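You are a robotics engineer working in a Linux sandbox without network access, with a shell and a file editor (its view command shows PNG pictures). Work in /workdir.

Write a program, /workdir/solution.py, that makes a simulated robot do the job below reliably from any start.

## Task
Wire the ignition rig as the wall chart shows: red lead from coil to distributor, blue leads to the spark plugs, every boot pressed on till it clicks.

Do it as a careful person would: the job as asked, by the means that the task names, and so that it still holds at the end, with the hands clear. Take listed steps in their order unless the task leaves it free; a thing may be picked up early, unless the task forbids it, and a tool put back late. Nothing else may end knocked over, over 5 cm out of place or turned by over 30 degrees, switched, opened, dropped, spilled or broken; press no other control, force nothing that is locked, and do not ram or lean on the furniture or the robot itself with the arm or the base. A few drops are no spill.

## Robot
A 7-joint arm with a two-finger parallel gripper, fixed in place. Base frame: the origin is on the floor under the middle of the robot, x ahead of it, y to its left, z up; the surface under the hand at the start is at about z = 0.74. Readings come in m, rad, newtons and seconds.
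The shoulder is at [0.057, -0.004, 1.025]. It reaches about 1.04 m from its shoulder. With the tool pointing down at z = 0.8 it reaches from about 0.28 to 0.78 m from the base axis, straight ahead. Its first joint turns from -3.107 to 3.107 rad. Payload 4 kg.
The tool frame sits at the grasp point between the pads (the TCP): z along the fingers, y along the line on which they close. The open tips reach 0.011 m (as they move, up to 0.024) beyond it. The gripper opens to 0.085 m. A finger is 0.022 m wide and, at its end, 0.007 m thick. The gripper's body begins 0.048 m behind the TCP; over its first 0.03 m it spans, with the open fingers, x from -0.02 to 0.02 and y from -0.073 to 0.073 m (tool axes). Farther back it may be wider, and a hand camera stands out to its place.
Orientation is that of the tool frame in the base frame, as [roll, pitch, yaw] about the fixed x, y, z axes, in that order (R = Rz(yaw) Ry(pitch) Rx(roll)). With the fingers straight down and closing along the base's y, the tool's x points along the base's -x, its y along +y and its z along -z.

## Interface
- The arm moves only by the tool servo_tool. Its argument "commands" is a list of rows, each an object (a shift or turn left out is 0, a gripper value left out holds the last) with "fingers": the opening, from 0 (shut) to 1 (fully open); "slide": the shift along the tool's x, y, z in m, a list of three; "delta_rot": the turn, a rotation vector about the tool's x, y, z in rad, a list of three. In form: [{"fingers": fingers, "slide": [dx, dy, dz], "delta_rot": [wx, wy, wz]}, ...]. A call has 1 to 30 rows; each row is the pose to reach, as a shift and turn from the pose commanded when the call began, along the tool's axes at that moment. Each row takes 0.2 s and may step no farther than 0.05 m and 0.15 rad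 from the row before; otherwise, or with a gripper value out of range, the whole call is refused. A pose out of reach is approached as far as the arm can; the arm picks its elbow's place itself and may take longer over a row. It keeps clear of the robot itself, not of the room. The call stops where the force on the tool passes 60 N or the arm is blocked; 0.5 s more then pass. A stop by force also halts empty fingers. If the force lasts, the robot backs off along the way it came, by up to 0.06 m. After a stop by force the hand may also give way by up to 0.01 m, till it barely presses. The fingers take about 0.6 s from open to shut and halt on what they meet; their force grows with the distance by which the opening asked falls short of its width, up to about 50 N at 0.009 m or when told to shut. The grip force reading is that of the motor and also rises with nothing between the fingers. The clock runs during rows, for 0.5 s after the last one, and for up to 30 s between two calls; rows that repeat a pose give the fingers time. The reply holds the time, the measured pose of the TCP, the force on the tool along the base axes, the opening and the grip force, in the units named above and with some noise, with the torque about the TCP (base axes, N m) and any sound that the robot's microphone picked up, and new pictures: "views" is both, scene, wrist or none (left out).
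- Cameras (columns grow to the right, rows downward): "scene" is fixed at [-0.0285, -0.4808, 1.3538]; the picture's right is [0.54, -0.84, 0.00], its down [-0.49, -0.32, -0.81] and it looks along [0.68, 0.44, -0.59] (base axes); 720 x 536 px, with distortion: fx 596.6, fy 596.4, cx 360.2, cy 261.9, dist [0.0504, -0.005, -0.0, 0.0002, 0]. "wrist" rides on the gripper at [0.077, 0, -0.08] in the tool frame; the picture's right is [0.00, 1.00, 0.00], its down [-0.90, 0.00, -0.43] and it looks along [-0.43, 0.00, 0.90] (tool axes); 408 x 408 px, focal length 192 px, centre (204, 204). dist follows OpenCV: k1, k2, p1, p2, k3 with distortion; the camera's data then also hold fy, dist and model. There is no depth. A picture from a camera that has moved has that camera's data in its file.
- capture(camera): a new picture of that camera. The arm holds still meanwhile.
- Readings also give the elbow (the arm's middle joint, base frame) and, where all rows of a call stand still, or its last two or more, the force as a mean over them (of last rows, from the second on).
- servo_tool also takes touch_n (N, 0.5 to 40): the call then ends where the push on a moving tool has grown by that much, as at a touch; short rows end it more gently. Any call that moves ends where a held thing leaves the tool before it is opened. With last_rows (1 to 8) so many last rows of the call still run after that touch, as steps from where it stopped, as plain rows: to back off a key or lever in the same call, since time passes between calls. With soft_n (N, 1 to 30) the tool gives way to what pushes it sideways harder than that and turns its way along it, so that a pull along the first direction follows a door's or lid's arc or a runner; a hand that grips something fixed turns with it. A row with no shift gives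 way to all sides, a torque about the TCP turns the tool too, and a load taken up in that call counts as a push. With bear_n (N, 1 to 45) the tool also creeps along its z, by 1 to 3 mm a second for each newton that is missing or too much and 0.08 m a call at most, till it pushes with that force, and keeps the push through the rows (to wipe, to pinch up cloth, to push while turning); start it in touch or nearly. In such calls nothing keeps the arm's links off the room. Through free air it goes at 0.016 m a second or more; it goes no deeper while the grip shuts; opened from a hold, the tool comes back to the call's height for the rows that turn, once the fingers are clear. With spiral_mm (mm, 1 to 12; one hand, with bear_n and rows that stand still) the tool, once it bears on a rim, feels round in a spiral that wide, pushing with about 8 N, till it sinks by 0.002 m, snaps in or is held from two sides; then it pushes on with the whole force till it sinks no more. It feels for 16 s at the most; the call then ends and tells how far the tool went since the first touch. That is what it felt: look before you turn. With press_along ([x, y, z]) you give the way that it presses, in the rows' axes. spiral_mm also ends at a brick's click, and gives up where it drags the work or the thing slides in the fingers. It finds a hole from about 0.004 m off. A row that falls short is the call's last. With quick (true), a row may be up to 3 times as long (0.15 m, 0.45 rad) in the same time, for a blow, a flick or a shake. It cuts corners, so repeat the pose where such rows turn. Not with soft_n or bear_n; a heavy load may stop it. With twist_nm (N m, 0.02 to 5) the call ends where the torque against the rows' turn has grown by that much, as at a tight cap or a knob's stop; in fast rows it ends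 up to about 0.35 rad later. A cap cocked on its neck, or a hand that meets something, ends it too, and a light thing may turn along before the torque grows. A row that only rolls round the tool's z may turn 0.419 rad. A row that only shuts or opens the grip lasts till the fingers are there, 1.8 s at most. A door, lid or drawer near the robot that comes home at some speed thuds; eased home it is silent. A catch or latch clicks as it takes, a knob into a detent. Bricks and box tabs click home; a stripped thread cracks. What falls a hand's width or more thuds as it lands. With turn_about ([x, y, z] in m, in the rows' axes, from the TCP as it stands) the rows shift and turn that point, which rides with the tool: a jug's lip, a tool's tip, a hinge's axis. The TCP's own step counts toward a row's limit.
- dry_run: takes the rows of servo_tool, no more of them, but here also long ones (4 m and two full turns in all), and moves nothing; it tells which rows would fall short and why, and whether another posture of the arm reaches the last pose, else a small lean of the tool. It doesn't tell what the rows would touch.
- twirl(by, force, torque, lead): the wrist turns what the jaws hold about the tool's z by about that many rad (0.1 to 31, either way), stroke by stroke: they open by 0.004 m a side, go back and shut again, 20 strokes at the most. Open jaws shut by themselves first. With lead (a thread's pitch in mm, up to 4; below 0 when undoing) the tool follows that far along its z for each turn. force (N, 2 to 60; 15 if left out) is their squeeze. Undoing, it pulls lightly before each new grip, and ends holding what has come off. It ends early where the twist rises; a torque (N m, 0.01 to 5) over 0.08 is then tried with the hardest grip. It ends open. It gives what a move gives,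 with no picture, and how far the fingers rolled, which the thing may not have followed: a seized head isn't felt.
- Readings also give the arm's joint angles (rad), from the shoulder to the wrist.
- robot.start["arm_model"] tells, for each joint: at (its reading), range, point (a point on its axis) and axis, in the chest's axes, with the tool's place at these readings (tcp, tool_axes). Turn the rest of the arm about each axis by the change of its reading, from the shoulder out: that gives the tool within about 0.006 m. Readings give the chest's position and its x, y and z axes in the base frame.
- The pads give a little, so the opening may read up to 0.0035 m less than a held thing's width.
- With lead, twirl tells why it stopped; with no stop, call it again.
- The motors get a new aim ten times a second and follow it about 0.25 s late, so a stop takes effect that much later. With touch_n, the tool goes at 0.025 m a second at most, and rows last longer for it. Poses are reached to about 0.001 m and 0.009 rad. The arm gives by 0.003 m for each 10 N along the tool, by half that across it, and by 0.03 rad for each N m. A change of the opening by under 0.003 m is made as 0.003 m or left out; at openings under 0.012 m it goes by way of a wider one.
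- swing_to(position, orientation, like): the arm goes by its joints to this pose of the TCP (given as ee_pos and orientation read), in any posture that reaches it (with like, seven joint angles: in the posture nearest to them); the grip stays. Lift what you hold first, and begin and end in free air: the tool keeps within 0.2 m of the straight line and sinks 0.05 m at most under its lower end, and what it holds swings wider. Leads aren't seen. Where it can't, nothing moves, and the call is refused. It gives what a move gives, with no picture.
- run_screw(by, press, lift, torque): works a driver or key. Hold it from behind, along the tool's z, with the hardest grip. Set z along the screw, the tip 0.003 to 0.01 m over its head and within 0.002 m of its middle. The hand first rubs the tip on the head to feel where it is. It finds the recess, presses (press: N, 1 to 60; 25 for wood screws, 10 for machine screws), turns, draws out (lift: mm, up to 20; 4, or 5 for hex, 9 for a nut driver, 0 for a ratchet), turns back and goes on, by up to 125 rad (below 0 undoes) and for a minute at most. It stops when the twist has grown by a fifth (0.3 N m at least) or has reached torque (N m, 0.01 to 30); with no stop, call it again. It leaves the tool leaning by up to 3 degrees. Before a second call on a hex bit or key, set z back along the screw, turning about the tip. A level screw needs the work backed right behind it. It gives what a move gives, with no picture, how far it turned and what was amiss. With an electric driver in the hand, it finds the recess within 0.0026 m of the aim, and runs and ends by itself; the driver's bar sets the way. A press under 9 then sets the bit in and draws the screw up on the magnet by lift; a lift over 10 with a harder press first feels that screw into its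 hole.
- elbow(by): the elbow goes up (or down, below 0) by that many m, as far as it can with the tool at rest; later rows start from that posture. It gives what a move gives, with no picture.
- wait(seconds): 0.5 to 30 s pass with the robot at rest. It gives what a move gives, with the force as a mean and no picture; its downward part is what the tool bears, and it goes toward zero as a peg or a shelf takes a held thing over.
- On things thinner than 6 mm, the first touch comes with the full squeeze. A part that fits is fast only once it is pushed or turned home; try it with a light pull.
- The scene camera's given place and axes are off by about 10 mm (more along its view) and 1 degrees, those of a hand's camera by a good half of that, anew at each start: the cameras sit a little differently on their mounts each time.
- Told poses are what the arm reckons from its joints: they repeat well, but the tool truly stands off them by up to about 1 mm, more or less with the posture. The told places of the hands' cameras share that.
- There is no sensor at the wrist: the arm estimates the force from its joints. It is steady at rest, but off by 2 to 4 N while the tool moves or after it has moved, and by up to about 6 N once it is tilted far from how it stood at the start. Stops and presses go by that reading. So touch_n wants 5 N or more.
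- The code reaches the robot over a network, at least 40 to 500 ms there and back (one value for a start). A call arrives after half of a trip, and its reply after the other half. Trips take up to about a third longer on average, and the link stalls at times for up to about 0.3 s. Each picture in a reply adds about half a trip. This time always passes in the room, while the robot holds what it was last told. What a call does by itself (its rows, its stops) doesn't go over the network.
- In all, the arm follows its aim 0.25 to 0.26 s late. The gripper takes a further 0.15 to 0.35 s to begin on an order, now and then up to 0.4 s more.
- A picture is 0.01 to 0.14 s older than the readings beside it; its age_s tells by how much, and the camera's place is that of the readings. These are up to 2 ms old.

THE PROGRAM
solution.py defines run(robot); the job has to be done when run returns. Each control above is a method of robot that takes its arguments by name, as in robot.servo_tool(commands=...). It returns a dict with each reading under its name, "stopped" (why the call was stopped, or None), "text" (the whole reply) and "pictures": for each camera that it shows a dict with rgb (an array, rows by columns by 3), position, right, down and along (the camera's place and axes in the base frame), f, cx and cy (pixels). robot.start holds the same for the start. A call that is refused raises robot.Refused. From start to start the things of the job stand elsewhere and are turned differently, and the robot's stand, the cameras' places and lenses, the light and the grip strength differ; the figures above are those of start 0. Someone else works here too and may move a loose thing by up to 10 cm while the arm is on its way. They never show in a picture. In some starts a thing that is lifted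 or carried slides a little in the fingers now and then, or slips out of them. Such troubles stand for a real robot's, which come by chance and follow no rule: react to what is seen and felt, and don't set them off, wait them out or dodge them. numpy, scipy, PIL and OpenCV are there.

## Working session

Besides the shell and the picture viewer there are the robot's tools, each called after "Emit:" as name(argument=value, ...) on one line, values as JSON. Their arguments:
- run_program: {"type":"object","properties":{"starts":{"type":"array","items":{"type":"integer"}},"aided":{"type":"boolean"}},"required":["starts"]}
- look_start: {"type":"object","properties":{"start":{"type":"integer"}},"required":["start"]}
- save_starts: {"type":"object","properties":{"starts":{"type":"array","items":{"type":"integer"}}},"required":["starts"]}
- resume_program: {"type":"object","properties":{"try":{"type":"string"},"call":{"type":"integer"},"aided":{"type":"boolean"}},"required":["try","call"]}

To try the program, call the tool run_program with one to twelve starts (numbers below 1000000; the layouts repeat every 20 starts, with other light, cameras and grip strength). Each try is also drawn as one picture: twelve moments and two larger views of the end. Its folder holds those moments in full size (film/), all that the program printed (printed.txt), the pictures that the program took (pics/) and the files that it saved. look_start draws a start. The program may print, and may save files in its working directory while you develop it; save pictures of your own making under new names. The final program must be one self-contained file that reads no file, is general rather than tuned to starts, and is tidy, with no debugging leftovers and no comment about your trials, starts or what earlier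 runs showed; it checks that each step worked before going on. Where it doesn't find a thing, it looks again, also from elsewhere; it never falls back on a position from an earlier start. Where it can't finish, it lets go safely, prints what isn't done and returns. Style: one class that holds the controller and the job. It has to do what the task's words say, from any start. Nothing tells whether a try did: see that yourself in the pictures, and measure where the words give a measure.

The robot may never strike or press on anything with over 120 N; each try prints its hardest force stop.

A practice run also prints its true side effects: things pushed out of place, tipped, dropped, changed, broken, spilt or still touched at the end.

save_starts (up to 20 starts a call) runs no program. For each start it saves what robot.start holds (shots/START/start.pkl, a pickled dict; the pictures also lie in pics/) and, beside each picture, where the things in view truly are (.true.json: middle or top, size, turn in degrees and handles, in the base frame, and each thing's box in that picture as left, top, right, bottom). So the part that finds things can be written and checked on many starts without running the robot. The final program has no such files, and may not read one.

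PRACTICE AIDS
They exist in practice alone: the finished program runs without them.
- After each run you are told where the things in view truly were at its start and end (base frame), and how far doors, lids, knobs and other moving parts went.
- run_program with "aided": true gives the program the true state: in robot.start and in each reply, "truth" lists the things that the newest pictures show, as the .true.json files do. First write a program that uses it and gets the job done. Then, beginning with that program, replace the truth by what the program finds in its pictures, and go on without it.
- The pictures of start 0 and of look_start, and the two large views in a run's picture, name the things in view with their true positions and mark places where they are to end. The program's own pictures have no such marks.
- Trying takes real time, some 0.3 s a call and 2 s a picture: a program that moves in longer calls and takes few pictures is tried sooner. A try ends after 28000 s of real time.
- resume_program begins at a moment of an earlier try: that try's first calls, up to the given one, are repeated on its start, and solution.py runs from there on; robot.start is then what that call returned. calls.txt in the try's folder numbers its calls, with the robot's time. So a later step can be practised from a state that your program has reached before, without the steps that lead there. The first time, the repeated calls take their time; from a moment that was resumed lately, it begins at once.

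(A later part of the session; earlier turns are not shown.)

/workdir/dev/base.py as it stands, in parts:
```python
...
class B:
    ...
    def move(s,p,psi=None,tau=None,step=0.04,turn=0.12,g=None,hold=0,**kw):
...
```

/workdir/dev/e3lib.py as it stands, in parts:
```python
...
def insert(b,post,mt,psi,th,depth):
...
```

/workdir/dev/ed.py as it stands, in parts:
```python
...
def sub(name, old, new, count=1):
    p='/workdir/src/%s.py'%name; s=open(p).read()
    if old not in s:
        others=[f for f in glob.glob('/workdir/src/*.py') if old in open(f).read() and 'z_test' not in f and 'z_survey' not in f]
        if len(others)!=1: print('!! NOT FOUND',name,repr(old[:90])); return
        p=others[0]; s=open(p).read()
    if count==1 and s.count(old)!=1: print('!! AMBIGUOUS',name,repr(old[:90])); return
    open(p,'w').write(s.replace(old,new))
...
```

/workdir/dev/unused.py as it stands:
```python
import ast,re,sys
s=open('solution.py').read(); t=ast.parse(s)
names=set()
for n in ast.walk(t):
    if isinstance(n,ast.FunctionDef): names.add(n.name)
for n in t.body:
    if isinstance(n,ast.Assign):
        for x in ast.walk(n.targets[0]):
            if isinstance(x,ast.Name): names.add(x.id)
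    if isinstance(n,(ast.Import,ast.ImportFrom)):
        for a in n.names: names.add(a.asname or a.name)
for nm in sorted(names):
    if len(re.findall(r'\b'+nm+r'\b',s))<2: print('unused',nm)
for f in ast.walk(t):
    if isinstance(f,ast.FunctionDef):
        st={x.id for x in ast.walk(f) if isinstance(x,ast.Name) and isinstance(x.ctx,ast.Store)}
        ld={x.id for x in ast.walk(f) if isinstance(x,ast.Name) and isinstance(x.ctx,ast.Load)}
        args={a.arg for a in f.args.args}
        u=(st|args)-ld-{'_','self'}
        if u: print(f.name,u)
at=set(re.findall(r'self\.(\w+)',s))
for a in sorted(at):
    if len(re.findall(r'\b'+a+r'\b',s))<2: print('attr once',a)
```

```bash
cd /workdir && sed -n 1200,1572p solution.py
```

```text
            towards = (other.mouth - mouths) * [1, 1, 0]
            winding = 10 * beyond_ends(dot(unit(towards), axes[..., 0]), 0.4)
            if not other.post:
                return winding + 12 * beyond_ends(mouths[..., 2], 0.91)
            span = mouths - grip.way * (grip.boot.length + 0.04) * axes[..., 2] - (other.mouth + (other.length + 0.04) * UP)
            free = CORD_LENGTH[cord.colour] - max(grip.overhang - grip.end.length, 0) - 0.11
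            return (winding + 300 * beyond_ends(np.linalg.norm(span, axis=-1), free)
                    + 60 * beyond_ends(-np.linalg.norm(towards, axis=-1), -0.11))

        for goal in goals:
            route = self.plan_route(start, goal[None], spheres, self.obstacles(cord=cord), grip, strain)
            if route is not None:
                grip.route = np.vstack([to_state(*self.aim), route])
                arrived = self.follow(grip.route, speed=0.025, rest=1, touch_n=min(6 + 6 * self.tries_at(grip.boot), 30))
                self.raise_elbow()
                self.take_stock()
                self.check_grip()
                if not arrived:
                    raise Trouble("the lead caught on its way")
                return
        raise Trouble("no way to carry the lead")

    def put_back(self):
        """Take a lead that is still in the fingers back the way it came."""
        grip = self.grip
        if grip is not None and grip.route is not None and self.reply["finger_gap"] > 0.5 * grip.width:
            reached = self.progress(grip.route)
            if reached == 0 or self.follow(grip.route[reached:0:-1], speed=0.025, touch_n=20):
                self.follow(grip.route[0] + [0, 0, 0.002, 0, 0, 0], speed=0.004, touch_n=8)
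            self.guesses = [grip.cord.points]

    def press_on(self, grip, post):
        """Feel for the post below the held boot, and push the boot on, twisting it a little, until it clicks."""
        seat, axes = self.seated_boot(post).mouth, self.boot_pose(grip)[1]
        twists = turn(np.radians([4, 4, -4, -4, 0, 0, 0])[:, None] * UP) @ axes
        for width in (5, 10):
            self.follow(to_state(*held_pose(grip, POSTS[post] + 0.003 * UP, axes)), speed=0.008, rest=1)
            self.check_grip()
            self.take_view()
            self.clicked = False
            self.servo([{}] * 4, bear_n=15, spiral_mm=width, press_along=(-UP @ self.aim[1]).tolist())
            self.take_stock()
            mouth = self.boot_pose(grip)[0]
            entered = "sank" in str(self.reply["stopped"]) or mouth[2] < seat[2] + 0.007
            entered = entered and self.follow(to_state(*held_pose(grip, mouth, axes)), speed=0.015)
            for push in np.arange(0.006, 0.04, 0.003) if entered else ():
                if self.clicked or not self.run_rows(*held_pose(grip, mouth - push * UP, twists)):
                    break
                if self.force[2] > 44 or (self.position - axes @ grip.offset)[2] < seat[2] - 0.007:
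                    break
            self.follow(to_state(self.position, self.aim[1]), speed=0.01)
            if self.clicked:
                return True
            self.check_grip()
            self.shift((POSTS[post][2] + 0.008 - self.boot_pose(grip)[0][2]) * UP, speed=0.008, rest=1)
            self.take_stock()
        return False

    def let_go(self):
        """Open the fingers and draw the hand back."""
        grip, self.grip = self.grip, None
        if grip is not None:
            self.set_gap(max(RELEASE_GAP, self.gap))
            self.take_stock()
            self.shift(self.aim[1] @ grip.back, speed=0.015, rest=1)
            self.take_stock()

    def connect(self, grip, post):
        """Take a boot and press it onto its post."""
        cord = grip.cord
        self.take(grip)
        twist = to_state(*self.boot_pose(grip))[5]
        self.carry(grip, [np.r_[POSTS[post] + 0.022 * UP, 0, 0, twist + spin] for spin in grip.spins[:8:2]])
        swing = 0.15 if any(end.post for end in cord.boots) else 0.6 if cord.colour == "blue" else 2.4
        self.forget(cord, [self.own_arch(cord, grip.boot, post, angle) for angle in np.linspace(-swing, swing, 9)])
        if not self.press_on(grip, post):
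            raise Trouble("the boot did not click")
        self.seated.append(post)
        self.detours = 0
        self.let_go()

    # ------------------------------------------------------------------ making room

    def unfinished(self):
        return [cord for cord in self.cords if not cord.boots[1].post]

    @staticmethod
    def ends_to_take(cord):
        """The boots of an unfinished lead that can be the next to go on."""
        return cord.boots[1:] if cord.boots[0].post else [boot for boot in cord.boots if boot.length == SHORT]

    @staticmethod
    def course(cord, boot, spacing=0.01):
        """A whole lead as a line of points that begins at this boot's mouth."""
        line = resample(np.vstack([cord.boots[0].mouth, cord.points, cord.boots[1].mouth]), spacing)
        return line if boot is cord.boots[0] else line[::-1]

    def lies_over(self, cord, other):
        """Whether a lead lies on top of another."""
        upper, lower = (self.course(lead, lead.boots[0], 0.002) for lead in (cord, other))
        gaps = upper[:, None] - lower
        heights = gaps[np.linalg.norm(gaps[..., :2], axis=-1) < 0.005][:, 2]
        heights = heights[abs(heights) < 0.03]
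        return len(heights) > 0 and heights.mean() > 0.001

    def tangle(self, cord, boot, move=None):
        """How much other leads crowd a boot, and how much they weigh on its lead; after each of the moves, if given."""
        def line_of(lead, end):
            if move is None or lead is not move.cord:
                return self.course(lead, end)
            return move.lines if end is move.boot else move.lines[:, ::-1]

        line, crowding, weight = line_of(cord, boot), 0.0, 0.0
        for other in self.unfinished():
            if other is not cord:
                theirs = line_of(other, other.boots[0])
                gaps = np.hypot(*(line[..., :, None, i] - theirs[..., None, :, i] for i in (0, 1)))
                one_moves = move and (move.cord is cord or move.cord is other)
                on_top = other is move.cord if one_moves else self.lies_over(other, cord)
                near = gaps[..., :int(100 * boot.length) + 1, :].min((-1, -2))
                crowding = crowding + (150 if on_top else 100) * np.clip(0.03 - near, 0, None) + (gaps.min(-1) < 0.03).mean(-1)
                to_end, along = np.arange(gaps.shape[-2])[::-1, None], np.arange(gaps.shape[-1])
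                overhang = np.minimum(to_end, np.minimum(along, along[::-1])).clip(2, 12) / 12
                weight = weight + 4 * on_top * ((gaps < 0.008) * overhang).max((-1, -2))
        return Record(crowding=crowding, weight=weight, line=line)

    def hindrance(self, cord, boot, move=None):
        """A quick estimate of how hard it is to take a lead by this boot; after each of the moves, if given."""
        tangle = self.tangle(cord, boot, move)
        mouth, inner, far = (tangle.line[..., i, :] * [1, 1, 0] for i in (0, 3, -1))
        wrist = mouth + 0.17 * unit(inner - mouth) - self.shoulder * [1, 1, 0]
        return (tangle.crowding + tangle.weight + 60 * np.clip(0.03 - off_board(mouth), 0, 0.03)
                + 2000 * np.clip(mouth[..., 1] - self.wall + 0.1, 0, 0.055) ** 2
                + 30 * np.clip(np.linalg.norm(wrist, axis=-1) - 0.7, 0, 0.25)
                + 15 * np.clip(0.14 - far[..., 1], 0, None) * (not cord.boots[0].post) + 12 * hangs(tangle.line[..., 0, :]))

    def hardship(self, plans, move=None):
        """How hard the easiest of these plans is, and in part the later work; after each of the moves, if given."""
        now = reduce(np.minimum, [self.hindrance(plan.cord, plan.end, move)
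                                  + plan.unexplained * (not move or move.cord is not plan.cord) for plan in plans])
        return now + 0.2 * sum(reduce(np.minimum, [self.hindrance(cord, boot, move) for boot in self.ends_to_take(cord)])
                               for cord in self.unfinished())

    def swing_cost(self, anchor, mouth, places):
        """The risk of swinging a lead about its post from this mouth to each place, past the cords of the seated boots."""
        before = azimuth(mouth - POSTS[anchor])
        swings = wrap(azimuth(places - POSTS[anchor]) - before)
        angles = wrap(np.array([azimuth(POSTS[post] - POSTS[anchor]) for post in self.seated if post != anchor]) - before)
        passed = (np.sign(angles) * swings[:, None] > abs(angles) - 0.05).sum(1)
        return 0.5 * abs(swings) + 3 * np.sqrt(passed)

    def moves(self, cord, boot):
        """The lines that a lead can be drawn into by this boot, and the cost of each. A loose lead trails like a rod."""
        line, anchor = self.course(cord, boot), other_boot(cord, boot).post
        places = grid(np.arange(BENCH_END - 0.03, -0.4, -0.04), np.arange(self.front + 0.06, self.wall - 0.07, 0.025),
                      [BENCH_TOP + 0.015])
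        pull, length = (places - line[0]) * [1, 1, 0], 0.01 * (len(line) - 1)
        distance = np.linalg.norm(pull, axis=1)
        if anchor:
            ends = np.tile(np.r_[line[-1, :2], places[0, 2]], (len(places), 1))
            span = (np.linalg.norm(places - ends, axis=1) - boot.length) / CORD_LENGTH[cord.colour]
            possible = (span > 0.45) & (span < 0.7)
            cost = 2 + 100 * (span - 0.6) ** 2 + 4 * np.linalg.norm(places - POSTS[PARTNER[anchor]], axis=1)
            cost += 15 * np.clip(self.front + 0.12 - places[:, 1], 0, None) + self.swing_cost(anchor, line[0], places)
        else:
            angle = wrap(azimuth(line[0] - line[-1]) - azimuth(pull))
            shares = np.array([[0.25], [0.5], [0.75], [1.0]])
            trail = heading(azimuth(pull) + 2 * np.arctan(np.tan(angle / 2) * np.exp(-shares * distance / length)))
            track = places - (1 - shares[..., None]) * pull - length * trail
            ends, possible, cost = track[-1], abs(angle) < 1.9, 1.5 * (off_board(track) < 0.01).any(0)
        lines = np.linspace(places, ends, len(line), axis=1)
        over_board = (off_board(lines[:, :8 if anchor else None]) < 0.015).any(1)
        cost = cost + 0.5 * distance + (0.5 if anchor and hangs(line[0]) else 3) * over_board
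        on_bench = (ends[:, 1] > self.front + 0.03) & (abs(ends[:, 0]) < BENCH_END)
        possible &= (distance > 0.04) & (off_board(places) > (0.02 if anchor else 0.025)) & on_bench
        return Record(cord=cord, boot=boot, lines=lines[possible], cost=cost[possible])

    def grips_at(self, cord, boot, overhang):
        """The best ways to take a lead by this boot, or by its cord at this distance from the boot's mouth.

        A cord that rises to a seated boot could hook over the camera, which therefore has to face away from it.
        """
        if overhang:
            line, index = self.course(cord, boot, 0.004), int(overhang / 0.004)
            point, axis = line[index], unit(line[index - 3] - line[index + 3])
            piece = line[index - 3:index + 4]
            if point[2] < BENCH_TOP + CORD_RADIUS + 0.003:
                if point[1] < self.front:
                    return []
                point, axis = np.r_[point[:2], BENCH_TOP + CORD_RADIUS], unit(axis * [1, 1, 0])
            rated = []
            for (skew, gap), side, way in product(SKEWS, (1, -1), (1, -1)):
                if skew or side > 0:
                    skewed = turn(side * skew * frame(axis, UP)[:, 0]) @ (way * axis)
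                    spot = Record(mouth=point, axis=skewed, length=0.0, piece=piece, way=way)
                    rolls = np.zeros(1) if skew else np.radians(np.arange(0, 360, 20))
                    rated.append((spot, self.rate_grips(spot, rolls, [(gap, skew)], cord)))
        else:
            rated = [(boot, self.rate_grips(boot))]
        for spot, grips in rated if other_boot(cord, boot).post else ():
            grips.risk[:, holds(spot.length).axes[:, 2, 0] * (spot.way if overhang else 1) < 0] = np.inf
        found = [(spot, grips, roll, hold, grips.risk[roll, hold]) for spot, grips in rated
                 for hold, roll in enumerate(grips.risk.argmin(0)) if np.isfinite(grips.risk[roll, hold])]
        chosen = [self.make_grip(*row) for row in sorted(found, key=lambda row: row[-1])[:14]]
        for grip in chosen:
            grip.cord, grip.end, grip.overhang, grip.way = cord, boot, overhang, grip.boot.way if overhang else 1
        return chosen

    def plan_move(self, plans):
        """The grip and the place for the move of a lead that helps one of these plans most, and by how much it does."""
        for plan in plans:
            plan.unexplained = max(min(plan.excess, 7.0) + plan.weight - self.hindrance(plan.cord, plan.end), 0.0)
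        before, options = self.hardship(plans), []
        for cord in self.unfinished():
            for boot in cord.boots:
                move = self.moves(cord, boot) if not boot.post else None
                if move and len(move.lines):
                    cost = move.cost + self.hardship(plans, move) - before + 0.5 * self.tangle(cord, boot).weight
                    best = np.argsort(cost)[:40]
                    pinches = [0.015, 0.04, 0.07, 0.1, 0.14] + [0.17, 0.2] * bool(hangs(boot.mouth))
                    extras = {0.0: 2 * max(0.25 - boot.quality, 0.0)}
                    extras.update({overhang: 0.5 + 4 * overhang for overhang in boot.length + np.array(pinches)})
                    options += [(cost[best] + extra, move.lines[best], cord, boot, overhang) for overhang, extra in extras.items()]
        best = Record(gain=-np.inf)
        for cost, lines, cord, boot, overhang in sorted(options, key=lambda option: option[0][0]):
            if -cost[0] - 0.25 < best.gain:
                break
            ways = unit(lines[:, 0] - lines[:, -1])
            droop = max(overhang - 0.13, 0.0) if other_boot(cord, boot).post else 0.0
            places, obstacles = lines[:, 0] - (overhang - 0.7 * droop) * ways + 1.1 * droop * UP, self.obstacles(cord=cord)
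            for grip in self.grips_at(cord, boot, overhang):
                frames = frame(ways * grip.way, UP)
                position, axes = held_pose(grip, places, frames)
                risk = self.rate_poses(position, axes, unit(UP - axes[..., 2]), RELEASE_GAP, obstacles)
                risk[abs(self.posture(position, axes).roll - grip.roll) > 2.6] = np.inf
                gain = -(cost + 0.5 * (grip.risk + risk) + 0.1 * grip.risk ** 2)
                if gain.max() > best.gain:
                    i = gain.argmax()
                    best = Record(gain=gain[i], grip=grip, place=places[i], frame=frames[i], line=lines[i], way=ways[i])
        return best

    def relocate(self, move):
        """Take a lead, draw it to its new place and lay it down."""
        grip = move.grip
        self.detours += 1
        if not grip.overhang:
            self.inspect(grip.boot)
        self.take(grip)
        goal = to_state(move.place + 0.06 * UP - 0.015 * move.way, move.frame)
        twist = to_state(*self.boot_pose(grip))[5]
        goal[5] = twist + wrap(goal[5] - twist)
        self.carry(grip, [goal], lift=0.06)
        self.follow(to_state(*held_pose(grip, move.place, move.frame)), speed=0.01)
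        other, tail = other_boot(grip.cord, grip.end), move.line[int(100 * grip.end.length)]
        rising = arch(other.mouth + other.length * UP, UP, tail, -move.way, CORD_LENGTH[grip.cord.colour])
        self.forget(grip.cord, [move.line, rising] if other.post else [move.line])
        self.let_go()

    # ------------------------------------------------------------------ the job

    def survey(self):
        """Look the bench over until all five leads are seen well, and check the boots that have been pressed on."""
        bench = grid(np.arange(-0.45, 0.5, 0.1), np.arange(-0.06, 0.33, 0.09), [0.75])
        for attempt in range(4):
            if attempt % 2 == 0:
                points = [resample(cord.points, 0.07) for cord in self.cords] + [POSTS[post][None] for post in self.seated]
                points += [resample(line, 0.03 * len(self.guesses)) for line in self.guesses]
                points += [bench] * (len(self.cords) + bool(self.guesses) < len(WIRING))
                self.views = []
                self.look(np.vstack(points), 6, ranges=(0.26, 0.45), margin=0.05, gap=FULL_GAP)
            else:
                self.look(np.vstack(weak), 2, ranges=(0.18, 0.35), margin=0.04)
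            if not self.bench_measured:
                self.measure_bench()
            self.seated = [post for colour, *posts in WIRING for post in posts
                           if post in self.seated and self.still_seated(colour, post)]
            self.find_leads()
            weak = [cord.points[::6] for cord in self.unfinished() if cord.score < (0.4 if cord.boots[0].post else 0.55)]
            weak += [boot.mouth[None] for cord in self.unfinished() for boot in cord.boots if boot.quality < 0.25]
            weak += [bench] * (len(self.cords) < len(WIRING))
            if not weak:
                break
        self.popped = False

    def fill(self, post, leads):
        """Put a boot of one of these leads on the post, or move a lead so that this gets easier."""
        def plan(cord, boot):
            grip = self.plan_pressing(cord, boot, post)
            grip.weight = self.tangle(cord, boot).weight
            return grip

        def drawback(grip):
            """A lead that is dragged a long way to a front tower may slide off the bench with its other end."""
            drag = np.linalg.norm(other_boot(grip.cord, grip.end).mouth - POSTS[post]) - CORD_LENGTH[grip.cord.colour]
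            return grip.risk + grip.weight + 2 * max(0.0, 0.6 - grip.end.quality) + 8 * max(drag - 0.04, 0) * (POSTS[post][1] < 0)

        def made_room(best):
            if best.excess + best.weight < 1.3 + 0.7 * self.detours:
                return False
            move = self.plan_move(plans)
            worth_it = move.gain > (0.3 * self.detours if best.risk < 7 + self.detours else -np.inf)
            if worth_it:
                self.relocate(move)
            return worth_it

        plans = [plan(cord, boot) for cord in leads for boot in self.ends_to_take(cord)]
        if not plans:
            raise Trouble("a lead was not found")
        best = min(plans, key=drawback)
        if made_room(best):
            return
        self.inspect(best.end)
        expected = best.risk
        vars(best).update(vars(plan(best.cord, best.end)))
        if best.risk > expected + 1 and made_room(best):
            return
        if not np.isfinite(best.risk):
            raise Trouble("a boot cannot be taken")
        self.connect(best, post)

    def next_step(self):
        """Do the next thing that the wiring lacks. Tells whether there was one."""
        for colour, *posts in WIRING:
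            empty = [post for post in posts if post not in self.seated]
            if empty:
                begun = None if len(empty) == 2 else PARTNER[empty[0]]
                leads = [cord for cord in self.unfinished() if cord.colour == colour and cord.boots[0].post == begun]
                self.fill(empty[0], leads)
                return True
        return False

    def find_rig(self):
        """Look for the rig, from several places if need be. Tells whether it was found."""
        for attempt in range(5):
            try:
                self.locate_rig(attempt)
            except Trouble:
                continue
            return True
        return False

    def recover(self):
        """Lay down whatever the fingers hold and free the hand."""
        with suppress(Trouble):
            self.put_back()
        with suppress(Trouble):
            self.let_go()

    def work(self):
        if not self.find_rig():
            print("Not done: the rig was not found, so no lead is wired.")
            return
        setbacks, most, reason = 0, 0, "the steps ran out"
        for _ in range(50):
            try:
                self.survey()
                if not self.next_step():
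                    break
            except Trouble as trouble:
                setbacks, reason = setbacks + 1, trouble
                self.recover()
            if len(self.seated) > most:
                setbacks, most = 0, len(self.seated)
            if setbacks > 7:
                break
        with suppress(Trouble):
            self.go_to_rest()
        empty = [post for post in POSTS if post not in self.seated]
        print(f"Not done ({reason}): no boot is on {', '.join(empty)}." if empty else "Done: all ten boots have clicked on.")


def run(robot):
    IgnitionWirer(robot).work()
```

```bash
cd /workdir && python - <<'E'
import sys; sys.path.insert(0,'dev')
from ed import sub
sub('a_head','from scipy.optimize import least_squares, linear_sum_assignment','from scipy.optimize import least_squares')
sub('f_room','''                    options += [(cost[best] + extra, move.lines[best], cord, boot, overhang) for overhang, extra in extras.items()]''','''                    options += [(cost[best] + extra, move.lines[best], cord, boot, overhang)
                                for overhang, extra in extras.items()]''')
E
tail -c 120 src/b_motion.py | cat -A | tail -3; head -2 src/c_calib.py; grep -n linear_sum src/*.py; cat final.sh
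```

```text
            if arrived:$
                return$
        raise Trouble("no way to a pose")$
    # ------------------------------------------------------------------ finding the rig

#!/bin/bash
# the job without the development hooks
cd /workdir
cat src/[a-y]_*.py src/z_job.py | grep -v 'self\.note(\|self\.snap(\|self\.predicted' > ${1:-solution.py}
python3 -m py_compile ${1:-solution.py} && wc -l ${1:-solution.py}
```

```bash
cd /workdir && echo >> src/b_motion.py && ./final.sh && awk 'length>130' solution.py | wc -l && python dev/unused.py; grep -n -B2 -- '# ------' solution.py | grep -v '^--$' | awk -F'[-:]' '{print}' | cut -c1-110; grep -n 'print(\|open(\|truth\|pickle' solution.py; cp solution.py dev/solution_024.py; md5sum solution.py
```

```text
1574 solution.py
0
unused __init__
spot_rig {'count', 'found'}
253-        self.set_frame(np.zeros(4))
254-
255:    # ------------------------------------------------------------------ the arm
385-        return self.servo([{"fingers": gap / FULL_GAP}])["finger_gap"]
386-
387:    # ------------------------------------------------------------------ keeping clear
535-        raise Trouble("no way to a pose")
536-
537:    # ------------------------------------------------------------------ finding the rig
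680-        self.measure_light()
681-
682:    # ------------------------------------------------------------------ choosing views
758-            here = stops[nearest]
759-
760:    # ------------------------------------------------------------------ seeing the leads
1024-        self.boots = known + [cord.boots[0] for cord in traces]
1025-
1026:    # ------------------------------------------------------------------ planning grips
1116-                      roll=grips.roll[roll, hold], offset=ways.offset[hold], axes=ways.axes[hold], depth=
1117-
1118:    # ------------------------------------------------------------------ handling a boot
1280-        self.let_go()
1281-
1282:    # ------------------------------------------------------------------ making room
1458-        self.let_go()
1459-
1460:    # ------------------------------------------------------------------ the job
1552:            print("Not done: the rig was not found, so no lead is wired.")
1570:        print(f"Not done ({reason}): no boot is on {', '.join(empty)}." if empty else "Done: all ten boots have clicked on.")
d6315214e67710b29d69a6a5cee6c32e  solution.py
```

Emit:
run_program(starts=[100,103,105,108,112,114,117,119], aided=false)

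```text
start 100: the program ran to its end; ended at 1127 s after 435 calls; force stops 0; side effects: none; picture: runs/024_start100/film.png
truly, at the start (base frame, m): red ignition lead middle [0.7, -0.231, 0.745]; red lead short boot middle [0.801, -0.115, 0.749], turned -42.0 degrees; red lead short boot middle [0.597, -0.345, 0.749], turned -42.0 degrees; blue ignition lead middle [0.622, -0.052, 0.749]; blue lead short boot middle [0.808, 0.071, 0.749], turned -60.0 degrees; blue lead long boot middle [0.436, -0.192, 0.757], turned -49.0 degrees; blue ignition lead middle [0.569, -0.184, 0.745]; blue lead short boot middle [0.734, -0.033, 0.749], turned -50.0 degrees; blue lead long boot middle [0.401, -0.345, 0.749], turned -44.0 degrees; blue ignition lead middle [0.601, -0.154, 0.749]; blue lead short boot middle [0.778, -0.017, 0.749], turned -52.0 degrees; blue lead long boot middle [0.408, -0.285, 0.749], turned 124.0 degrees; blue ignition lead middle [0.685, -0.218, 0.745]; blue lead short boot middle [0.824, -0.041, 0.749], turned -39.0 degrees; blue lead long boot middle [0.538, -0.398, 0.749], turned -39.0 degrees
truly, at the end (base frame, m): red ignition lead middle [0.583, 0.01, 0.928]; red lead short boot middle [0.625, 0.06, 0.852], turned -37.0 degrees; red lead short boot middle [0.53, -0.035, 0.852], turned -161.0 degrees; blue ignition lead middle [0.475, -0.105, 0.947]; blue lead short boot middle [0.498, -0.035, 0.844], turned -32.0 degrees; blue lead long boot middle [0.41, -0.156, 0.83], turned -119.0 degrees; blue ignition lead middle [0.438, -0.158, 0.937]; blue lead short boot middle [0.53, -0.068, 0.844], turned 122.0 degrees; blue lead long boot middle [0.332, -0.233, 0.829], turned 3.0 degrees; blue ignition lead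 middle [0.472, -0.122, 0.94]; blue lead short boot middle [0.562, -0.036, 0.844], turned -139.0 degrees; blue lead long boot middle [0.371, -0.194, 0.829], turned -66.0 degrees; blue ignition lead middle [0.502, -0.072, 0.952]; blue lead short boot middle [0.53, -0.003, 0.844], turned -33.0 degrees; blue lead long boot middle [0.449, -0.117, 0.83], turned -140.0 degrees
Done: all ten boots have clicked on.

start 103: the program ran to its end; ended at 1341 s after 509 calls; force stops 0; side effects: none; picture: runs/024_start103/film.png
truly, at the start (base frame, m): red ignition lead middle [0.692, -0.19, 0.745]; red lead short boot middle [0.784, -0.067, 0.749], turned -38.0 degrees; red lead short boot middle [0.597, -0.311, 0.749], turned -37.0 degrees; blue ignition lead middle [0.589, -0.127, 0.745]; blue lead short boot middle [0.749, 0.03, 0.749], turned -46.0 degrees; blue lead long boot middle [0.42, -0.288, 0.749], turned -46.0 degrees; blue ignition lead middle [0.519, -0.256, 0.745]; blue lead short boot middle [0.678, -0.098, 0.749], turned -46.0 degrees; blue lead long boot middle [0.351, -0.417, 0.749], turned -46.0 degrees; blue ignition lead middle [0.639, -0.172, 0.745]; blue lead short boot middle [0.803, -0.019, 0.749], turned -47.0 degrees; blue lead long boot middle [0.466, -0.328, 0.749], turned -47.0 degrees; blue ignition lead middle [0.64, -0.296, 0.745]; blue lead short boot middle [0.813, -0.153, 0.749], turned -51.0 degrees; blue lead long boot middle [0.457, -0.44, 0.749], turned -51.0 degrees
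truly, at the end (base frame, m): red ignition lead middle [0.581, 0.012, 0.927]; red lead short boot middle [0.53, -0.035, 0.853], turned -33.0 degrees; red lead short boot middle [0.626, 0.06, 0.852], turned 134.0 degrees; blue ignition lead middle [0.457, -0.094, 0.953]; blue lead short boot middle [0.499, -0.035, 0.844], turned -33.0 degrees; blue lead long boot middle [0.41, -0.155, 0.829], turned -87.0 degrees; blue ignition lead middle [0.432, -0.149, 0.94]; blue lead short boot middle [0.53, -0.067, 0.844], turned 114.0 degrees; blue lead long boot middle [0.332, -0.233, 0.83], turned -118.0 degrees; blue ignition lead middle [0.49, -0.069, 0.953]; blue lead short boot middle [0.53, -0.003, 0.844], turned -53.0 degrees; blue lead long boot middle [0.449, -0.117, 0.829], turned 158.0 degrees; blue ignition lead middle [0.465, -0.113, 0.941]; blue lead short boot middle [0.562, -0.035, 0.844], turned 139.0 degrees; blue lead long boot middle [0.371, -0.194, 0.83], turned -24.0 degrees
Done: all ten boots have clicked on.

start 105: the program ran to its end; ended at 1093 s after 432 calls; force stops 0; side effects: none; picture: runs/024_start105/film.png
truly, at the start (base frame, m): red ignition lead middle [0.114, -0.367, 0.78]; red lead short boot middle [-0.001, -0.268, 0.77], turned -42.0 degrees; red lead short boot middle [0.228, -0.466, 0.754], turned 30.0 degrees; blue ignition lead middle [0.39, -0.452, 0.745]; blue lead short boot middle [0.614, -0.44, 0.749], turned -88.0 degrees; blue lead long boot middle [0.158, -0.46, 0.749], turned -86.0 degrees; blue ignition lead middle [0.245, -0.495, 0.745]; blue lead short boot middle [0.469, -0.478, 0.749], turned -86.0 degrees; blue lead long boot middle [0.012, -0.507, 0.749], turned -86.0 degrees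; blue ignition lead middle [0.44, -0.528, 0.745]; blue lead short boot middle [0.664, -0.52, 0.749], turned -88.0 degrees; blue lead long boot middle [0.207, -0.527, 0.749], turned -91.0 degrees; blue ignition lead middle [0.29, -0.611, 0.745]; blue lead short boot middle [0.512, -0.643, 0.749], turned -94.0 degrees; blue lead long boot middle [0.064, -0.559, 0.749], turned -102.0 degrees
truly, at the end (base frame, m): red ignition lead middle [0.418, -0.355, 0.926]; red lead short boot middle [0.485, -0.35, 0.852], turned 116.0 degrees; blue ignition lead middle [0.303, -0.343, 0.954]; blue ignition lead middle [0.253, -0.344, 0.953]; blue ignition lead middle [0.246, -0.361, 0.941]; blue lead long boot middle [0.125, -0.35, 0.83], turned -67.0 degrees; blue ignition lead middle [0.196, -0.362, 0.938]; blue lead short boot middle [0.327, -0.373, 0.844], turned 73.0 degrees; blue lead long boot middle [0.069, -0.35, 0.83], turned -40.0 degrees
Done: all ten boots have clicked on.

start 108: the program ran to its end; ended at 1185 s after 463 calls; force stops 0; side effects: none; picture: runs/024_start108/film.png
truly, at the start (base frame, m): red ignition lead middle [0.617, 0.406, 0.745]; red lead short boot middle [0.649, 0.557, 0.749], turned -13.0 degrees; red lead short boot middle [0.585, 0.255, 0.749], turned -11.0 degrees; blue ignition lead middle [0.466, 0.435, 0.745]; blue lead short boot middle [0.467, 0.659, 0.749], turned -1.0 degrees; blue lead long boot middle [0.46, 0.202, 0.749], turned -1.0 degrees; blue ignition lead middle [0.5, 0.375, 0.745]; blue lead short boot middle [0.493, 0.599, 0.749], turned 1.0 degrees; blue lead long boot middle [0.503, 0.142, 0.749], turned 1.0 degrees; blue ignition lead middle [0.54, 0.515, 0.745]; blue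 lead short boot middle [0.555, 0.739, 0.749], turned -4.0 degrees; blue lead long boot middle [0.52, 0.283, 0.749], turned -4.0 degrees; blue ignition lead middle [0.588, 0.413, 0.745]; blue lead short boot middle [0.619, 0.635, 0.749], turned -7.0 degrees; blue lead long boot middle [0.542, 0.185, 0.749], turned -12.0 degrees
truly, at the end (base frame, m): red ignition lead middle [0.354, 0.519, 0.927]; red lead short boot middle [0.35, 0.45, 0.852], turned 54.0 degrees; red lead short boot middle [0.35, 0.585, 0.852], turned -162.0 degrees; blue ignition lead middle [0.356, 0.409, 0.949]; blue lead short boot middle [0.327, 0.473, 0.844], turned 3.0 degrees; blue lead long boot middle [0.35, 0.335, 0.829], turned -20.0 degrees; blue ignition lead middle [0.368, 0.346, 0.94]; blue lead short boot middle [0.373, 0.472, 0.844], turned 164.0 degrees; blue lead long boot middle [0.35, 0.225, 0.83], turned 56.0 degrees; blue ignition lead middle [0.369, 0.296, 0.939]; blue lead short boot middle [0.372, 0.427, 0.844], turned 58.0 degrees; blue lead long boot middle [0.35, 0.17, 0.829], turned -167.0 degrees; blue ignition lead middle [0.349, 0.35, 0.952]; blue lead short boot middle [0.327, 0.428, 0.844], turned 27.0 degrees; blue lead long boot middle [0.35, 0.28, 0.829], turned 179.0 degrees
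Done: all ten boots have clicked on.

start 112: the program ran to its end; ended at 1072 s after 412 calls; force stops 0; side effects: none; picture: runs/024_start112/film.png
truly, at the start (base frame, m): red ignition lead middle [0.707, -0.241, 0.745]; red lead short boot middle [0.833, -0.152, 0.749], turned -55.0 degrees; red lead short boot middle [0.58, -0.328, 0.749], turned -55.0 degrees; blue ignition lead middle [0.628, -0.079, 0.745]; blue lead short boot middle [0.785, 0.082, 0.749], turned -45.0 degrees; blue lead long boot middle [0.463, -0.243, 0.749], turned -45.0 degrees; blue ignition lead middle [0.54, -0.207, 0.745]; blue lead short boot middle [0.708, -0.059, 0.749], turned -49.0 degrees; blue lead long boot middle [0.362, -0.358, 0.749], turned -49.0 degrees; blue ignition lead middle [0.68, -0.116, 0.745]; blue lead short boot middle [0.846, 0.035, 0.749], turned -47.0 degrees; blue lead long boot middle [0.516, -0.28, 0.749], turned -38.0 degrees; blue ignition lead middle [0.67, -0.165, 0.747]; blue lead short boot middle [0.784, 0.027, 0.75], turned -36.0 degrees; blue lead long boot middle [0.535, -0.355, 0.749], turned -37.0 degrees
truly, at the end (base frame, m): red ignition lead middle [0.616, 0.046, 0.928]; red lead short boot middle [0.661, 0.096, 0.852], turned -43.0 degrees; red lead short boot middle [0.566, 0.0, 0.852], turned 134.0 degrees; blue ignition lead middle [0.526, -0.031, 0.954]; blue lead short boot middle [0.566, 0.032, 0.845], turned -62.0 degrees; blue lead long boot middle [0.484, -0.082, 0.83], turned -171.0 degrees; blue ignition lead middle [0.5, -0.079, 0.94]; blue lead short boot middle [0.598, 0.0, 0.844], turned 132.0 degrees; blue lead long boot middle [0.407, -0.159, 0.829], turned 4.0 degrees;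 blue ignition lead middle [0.465, -0.114, 0.938]; blue lead short boot middle [0.566, -0.032, 0.844], turned 128.0 degrees; blue lead long boot middle [0.368, -0.198, 0.829], turned 3.0 degrees; blue ignition lead middle [0.489, -0.063, 0.953]; blue lead short boot middle [0.534, 0.0, 0.844], turned -35.0 degrees; blue lead long boot middle [0.445, -0.12, 0.829], turned 174.0 degrees
Done: all ten boots have clicked on.

start 114: the program ran to its end; ended at 1099 s after 431 calls; force stops 0; side effects: none; picture: runs/024_start114/film.png
truly, at the start (base frame, m): red ignition lead middle [0.723, -0.183, 0.745]; red lead short boot middle [0.83, -0.072, 0.749], turned -42.0 degrees; red lead short boot middle [0.606, -0.283, 0.749], turned -51.0 degrees; blue ignition lead middle [0.675, -0.066, 0.749]; blue lead short boot middle [0.814, 0.11, 0.749], turned -42.0 degrees; blue lead long boot middle [0.54, -0.256, 0.75], turned 148.0 degrees; blue ignition lead middle [0.542, -0.161, 0.747]; blue lead short boot middle [0.733, -0.043, 0.749], turned -61.0 degrees; blue lead long boot middle [0.348, -0.29, 0.751], turned -65.0 degrees; blue ignition lead middle [0.742, -0.073, 0.745]; blue lead short boot middle [0.899, 0.088, 0.749], turned -45.0 degrees; blue lead long boot middle [0.578, -0.238, 0.749], turned -43.0 degrees; blue ignition lead middle [0.749, -0.188, 0.745]; blue lead short boot middle [0.92, -0.043, 0.749], turned -50.0 degrees; blue lead long boot middle [0.569, -0.336, 0.749], turned -50.0 degrees
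truly, at the end (base frame, m): red ignition lead middle [0.654, 0.08, 0.928]; red lead short boot middle [0.696, 0.131, 0.853], turned -43.0 degrees; red lead short boot middle [0.601, 0.036, 0.852], turned -152.0 degrees; blue ignition lead middle [0.534, -0.021, 0.953]; blue lead short boot middle [0.569, 0.035, 0.844], turned 67.0 degrees; blue lead long boot middle [0.481, -0.085, 0.83], turned -161.0 degrees; blue ignition lead middle [0.537, -0.046, 0.94]; blue lead short boot middle [0.633, 0.036, 0.844], turned 129.0 degrees; blue lead long boot middle [0.442, -0.123, 0.83], turned -9.0 degrees; blue ignition lead middle [0.549, -0.004, 0.951]; blue lead short boot middle [0.601, 0.067, 0.844], turned -42.0 degrees; blue lead long boot middle [0.519, -0.046, 0.829], turned 118.0 degrees; blue ignition lead middle [0.502, -0.081, 0.938]; blue lead short boot middle [0.601, 0.004, 0.844], turned 118.0 degrees; blue lead long boot middle [0.403, -0.162, 0.829], turned 13.0 degrees
Done: all ten boots have clicked on.

start 117: the program ran to its end; ended at 1043 s after 405 calls; force stops 0; side effects: none; picture: runs/024_start117/film.png
truly, at the start (base frame, m): red ignition lead middle [0.798, -0.146, 0.745]; red lead short boot middle [0.91, -0.04, 0.749], turned -47.0 degrees; red lead short boot middle [0.684, -0.249, 0.749], turned -47.0 degrees; blue ignition lead middle [0.63, -0.087, 0.745]; blue lead short boot middle [0.791, 0.07, 0.749], turned -46.0 degrees; blue lead long boot middle [0.46, -0.246, 0.749], turned -46.0 degrees; blue ignition lead middle [0.6, -0.157, 0.745]; blue lead short boot middle [0.754, 0.007, 0.749], turned -44.0 degrees; blue lead long boot middle [0.437, -0.323, 0.749], turned -44.0 degrees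; blue ignition lead middle [0.697, -0.109, 0.745]; blue lead short boot middle [0.854, 0.052, 0.749], turned -45.0 degrees; blue lead long boot middle [0.531, -0.272, 0.749], turned -45.0 degrees; blue ignition lead middle [0.673, -0.182, 0.745]; blue lead short boot middle [0.831, -0.023, 0.749], turned -45.0 degrees; blue lead long boot middle [0.505, -0.343, 0.749], turned -45.0 degrees
truly, at the end (base frame, m): red ignition lead middle [0.618, 0.046, 0.927]; red lead short boot middle [0.566, 0.0, 0.852], turned 58.0 degrees; red lead short boot middle [0.661, 0.096, 0.852], turned 143.0 degrees; blue ignition lead middle [0.527, -0.034, 0.953]; blue lead short boot middle [0.566, 0.032, 0.844], turned -62.0 degrees; blue lead long boot middle [0.484, -0.082, 0.83], turned 160.0 degrees; blue ignition lead middle [0.501, -0.081, 0.94]; blue lead short boot middle [0.598, 0.0, 0.844], turned 135.0 degrees; blue lead long boot middle [0.407, -0.159, 0.83], turned 14.0 degrees; blue ignition lead middle [0.491, -0.064, 0.953]; blue lead short boot middle [0.534, 0.0, 0.844], turned -33.0 degrees; blue lead long boot middle [0.446, -0.121, 0.829], turned -90.0 degrees; blue ignition lead middle [0.464, -0.117, 0.939]; blue lead short boot middle [0.565, -0.032, 0.844], turned 130.0 degrees; blue lead long boot middle [0.368, -0.198, 0.83], turned 7.0 degrees
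Done: all ten boots have clicked on.

start 119: the program ran to its end; ended at 1096 s after 419 calls; force stops 0; side effects: none; picture: runs/024_start119/film.png
truly, at the start (base frame, m): red ignition lead middle [0.779, -0.217, 0.745]; red lead short boot middle [0.881, -0.101, 0.749], turned -42.0 degrees; red lead short boot middle [0.676, -0.331, 0.749], turned -42.0 degrees; blue ignition lead middle [0.714, -0.068, 0.745]; blue lead short boot middle [0.861, 0.101, 0.749], turned -37.0 degrees; blue lead long boot middle [0.545, -0.227, 0.749], turned -46.0 degrees; blue ignition lead middle [0.643, -0.174, 0.745]; blue lead short boot middle [0.813, -0.029, 0.749], turned -50.0 degrees; blue lead long boot middle [0.463, -0.322, 0.749], turned -50.0 degrees; blue ignition lead middle [0.737, -0.183, 0.745]; blue lead short boot middle [0.867, 0.0, 0.749], turned -36.0 degrees; blue lead long boot middle [0.599, -0.37, 0.749], turned -35.0 degrees; blue ignition lead middle [0.627, -0.246, 0.745]; blue lead short boot middle [0.806, -0.113, 0.75], turned -62.0 degrees; blue lead long boot middle [0.473, -0.418, 0.749], turned -33.0 degrees
truly, at the end (base frame, m): red ignition lead middle [0.652, 0.01, 0.927]; red lead short boot middle [0.601, -0.035, 0.852], turned -121.0 degrees; red lead short boot middle [0.696, 0.06, 0.852], turned 145.0 degrees; blue ignition lead middle [0.522, -0.096, 0.953]; blue lead short boot middle [0.569, -0.035, 0.845], turned -33.0 degrees; blue lead long boot middle [0.481, -0.156, 0.829], turned -86.0 degrees; blue ignition lead middle [0.56, -0.063, 0.954]; blue lead short boot middle [0.601, -0.003, 0.845], turned -73.0 degrees; blue lead long boot middle [0.519, -0.116, 0.83], turned -126.0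 degrees; blue ignition lead middle [0.508, -0.156, 0.939]; blue lead short boot middle [0.601, -0.067, 0.844], turned 86.0 degrees; blue lead long boot middle [0.403, -0.233, 0.829], turned 173.0 degrees; blue ignition lead middle [0.536, -0.115, 0.941]; blue lead short boot middle [0.633, -0.035, 0.845], turned 130.0 degrees; blue lead long boot middle [0.442, -0.194, 0.83], turned 13.0 degrees
Done: all ten boots have clicked on.
```

View /workdir/runs/024_start105/film.png

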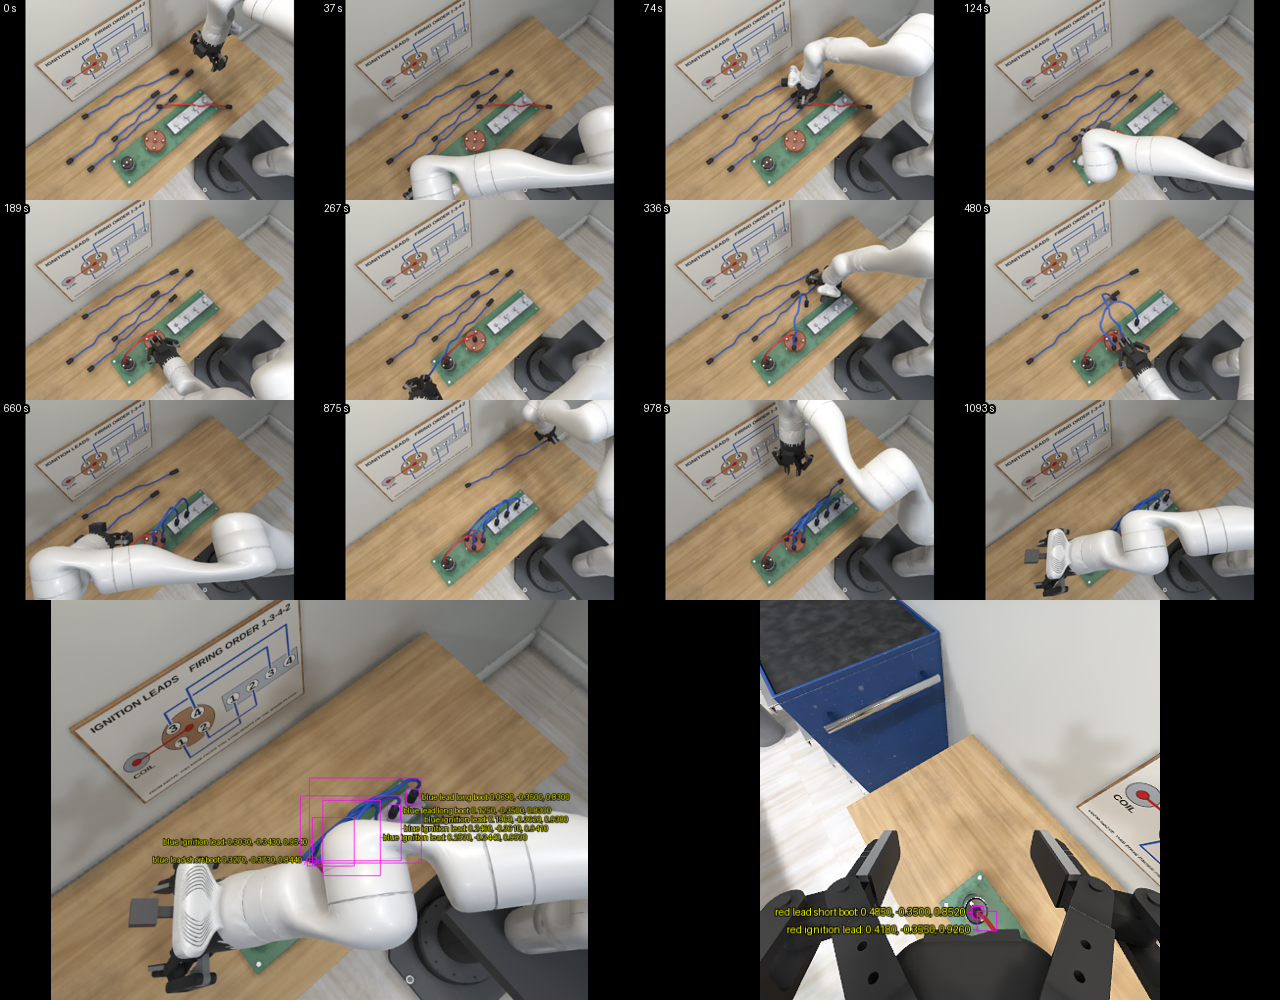

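```bash
cd /workdir && ls runs/024_start105/ runs/024_start105/film; ls runs/024_start105/pics | tail -16; tail -25 runs/024_start105/calls.txt | cut -c1-200; for s in 100 103 105 108 112 114 117 119; do echo $s $(grep -ci 'snap' runs/024_start$s/calls.txt) $(grep -ci 'pop\|thud\|slip\|left the' runs/024_start$s/calls.txt); done
```

```text
runs/024_start105/:
calls.txt
film
film.png
pics
printed.txt
solution.py

runs/024_start105/film:
00_0s.png
01_37s.png
02_74s.png
03_124s.png
04_189s.png
05_267s.png
06_336s.png
07_480s.png
08_660s.png
09_875s.png
10_978s.png
11_1093s.png
454_wrist.json
454_wrist.png
461_wrist.json
461_wrist.png
472_wrist.json
472_wrist.png
474_wrist.json
474_wrist.png
476_wrist.json
476_wrist.png
478_wrist.json
478_wrist.png
480_wrist.json
480_wrist.png
482_wrist.json
482_wrist.png
408 1041.0 s servo_tool
409 1041.2 s capture
410 1049.2 s servo_tool
411 1050.1 s servo_tool
412 1052.2 s servo_tool
413 1054.4 s servo_tool
414 1056.5 s servo_tool
415 1057.5 s servo_tool
416 1058.6 s servo_tool
417 1060.5 s servo_tool
418 1065.6 s servo_tool
419 1067.3 s servo_tool
420 1067.6 s capture
421 1070.5 s servo_tool
422 1070.7 s capture
423 1073.7 s servo_tool
424 1073.9 s capture
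425 1076.7 s servo_tool
426 1076.9 s capture
427 1080.5 s servo_tool
428 1080.8 s capture
429 1083.2 s servo_tool
430 1083.5 s capture
431 1091.0 s servo_tool
432 1092.8 s elbow
100 0 0
103 0 0
105 0 0
108 0 0
112 0 0
114 0 0
117 0 0
119 0 0
```

```bash
cd /workdir && cat > dev/last.py <<'E'
import sys,glob,cv2,numpy as np
fs=sorted(glob.glob(f'runs/{sys.argv[1]}/pics/*_wrist.png'),key=lambda f:int(f.split('/')[-1].split('_')[0]))[-6:]
ims=[cv2.resize(cv2.imread(f)[:300],None,fx=1.3,fy=1.3,interpolation=cv2.INTER_CUBIC) for f in fs]
cv2.imwrite('/tmp/m.png',np.vstack([np.hstack(ims[:3]),np.hstack(ims[3:])]))
E
python dev/last.py 024_start105
```

```text
(no output)
```

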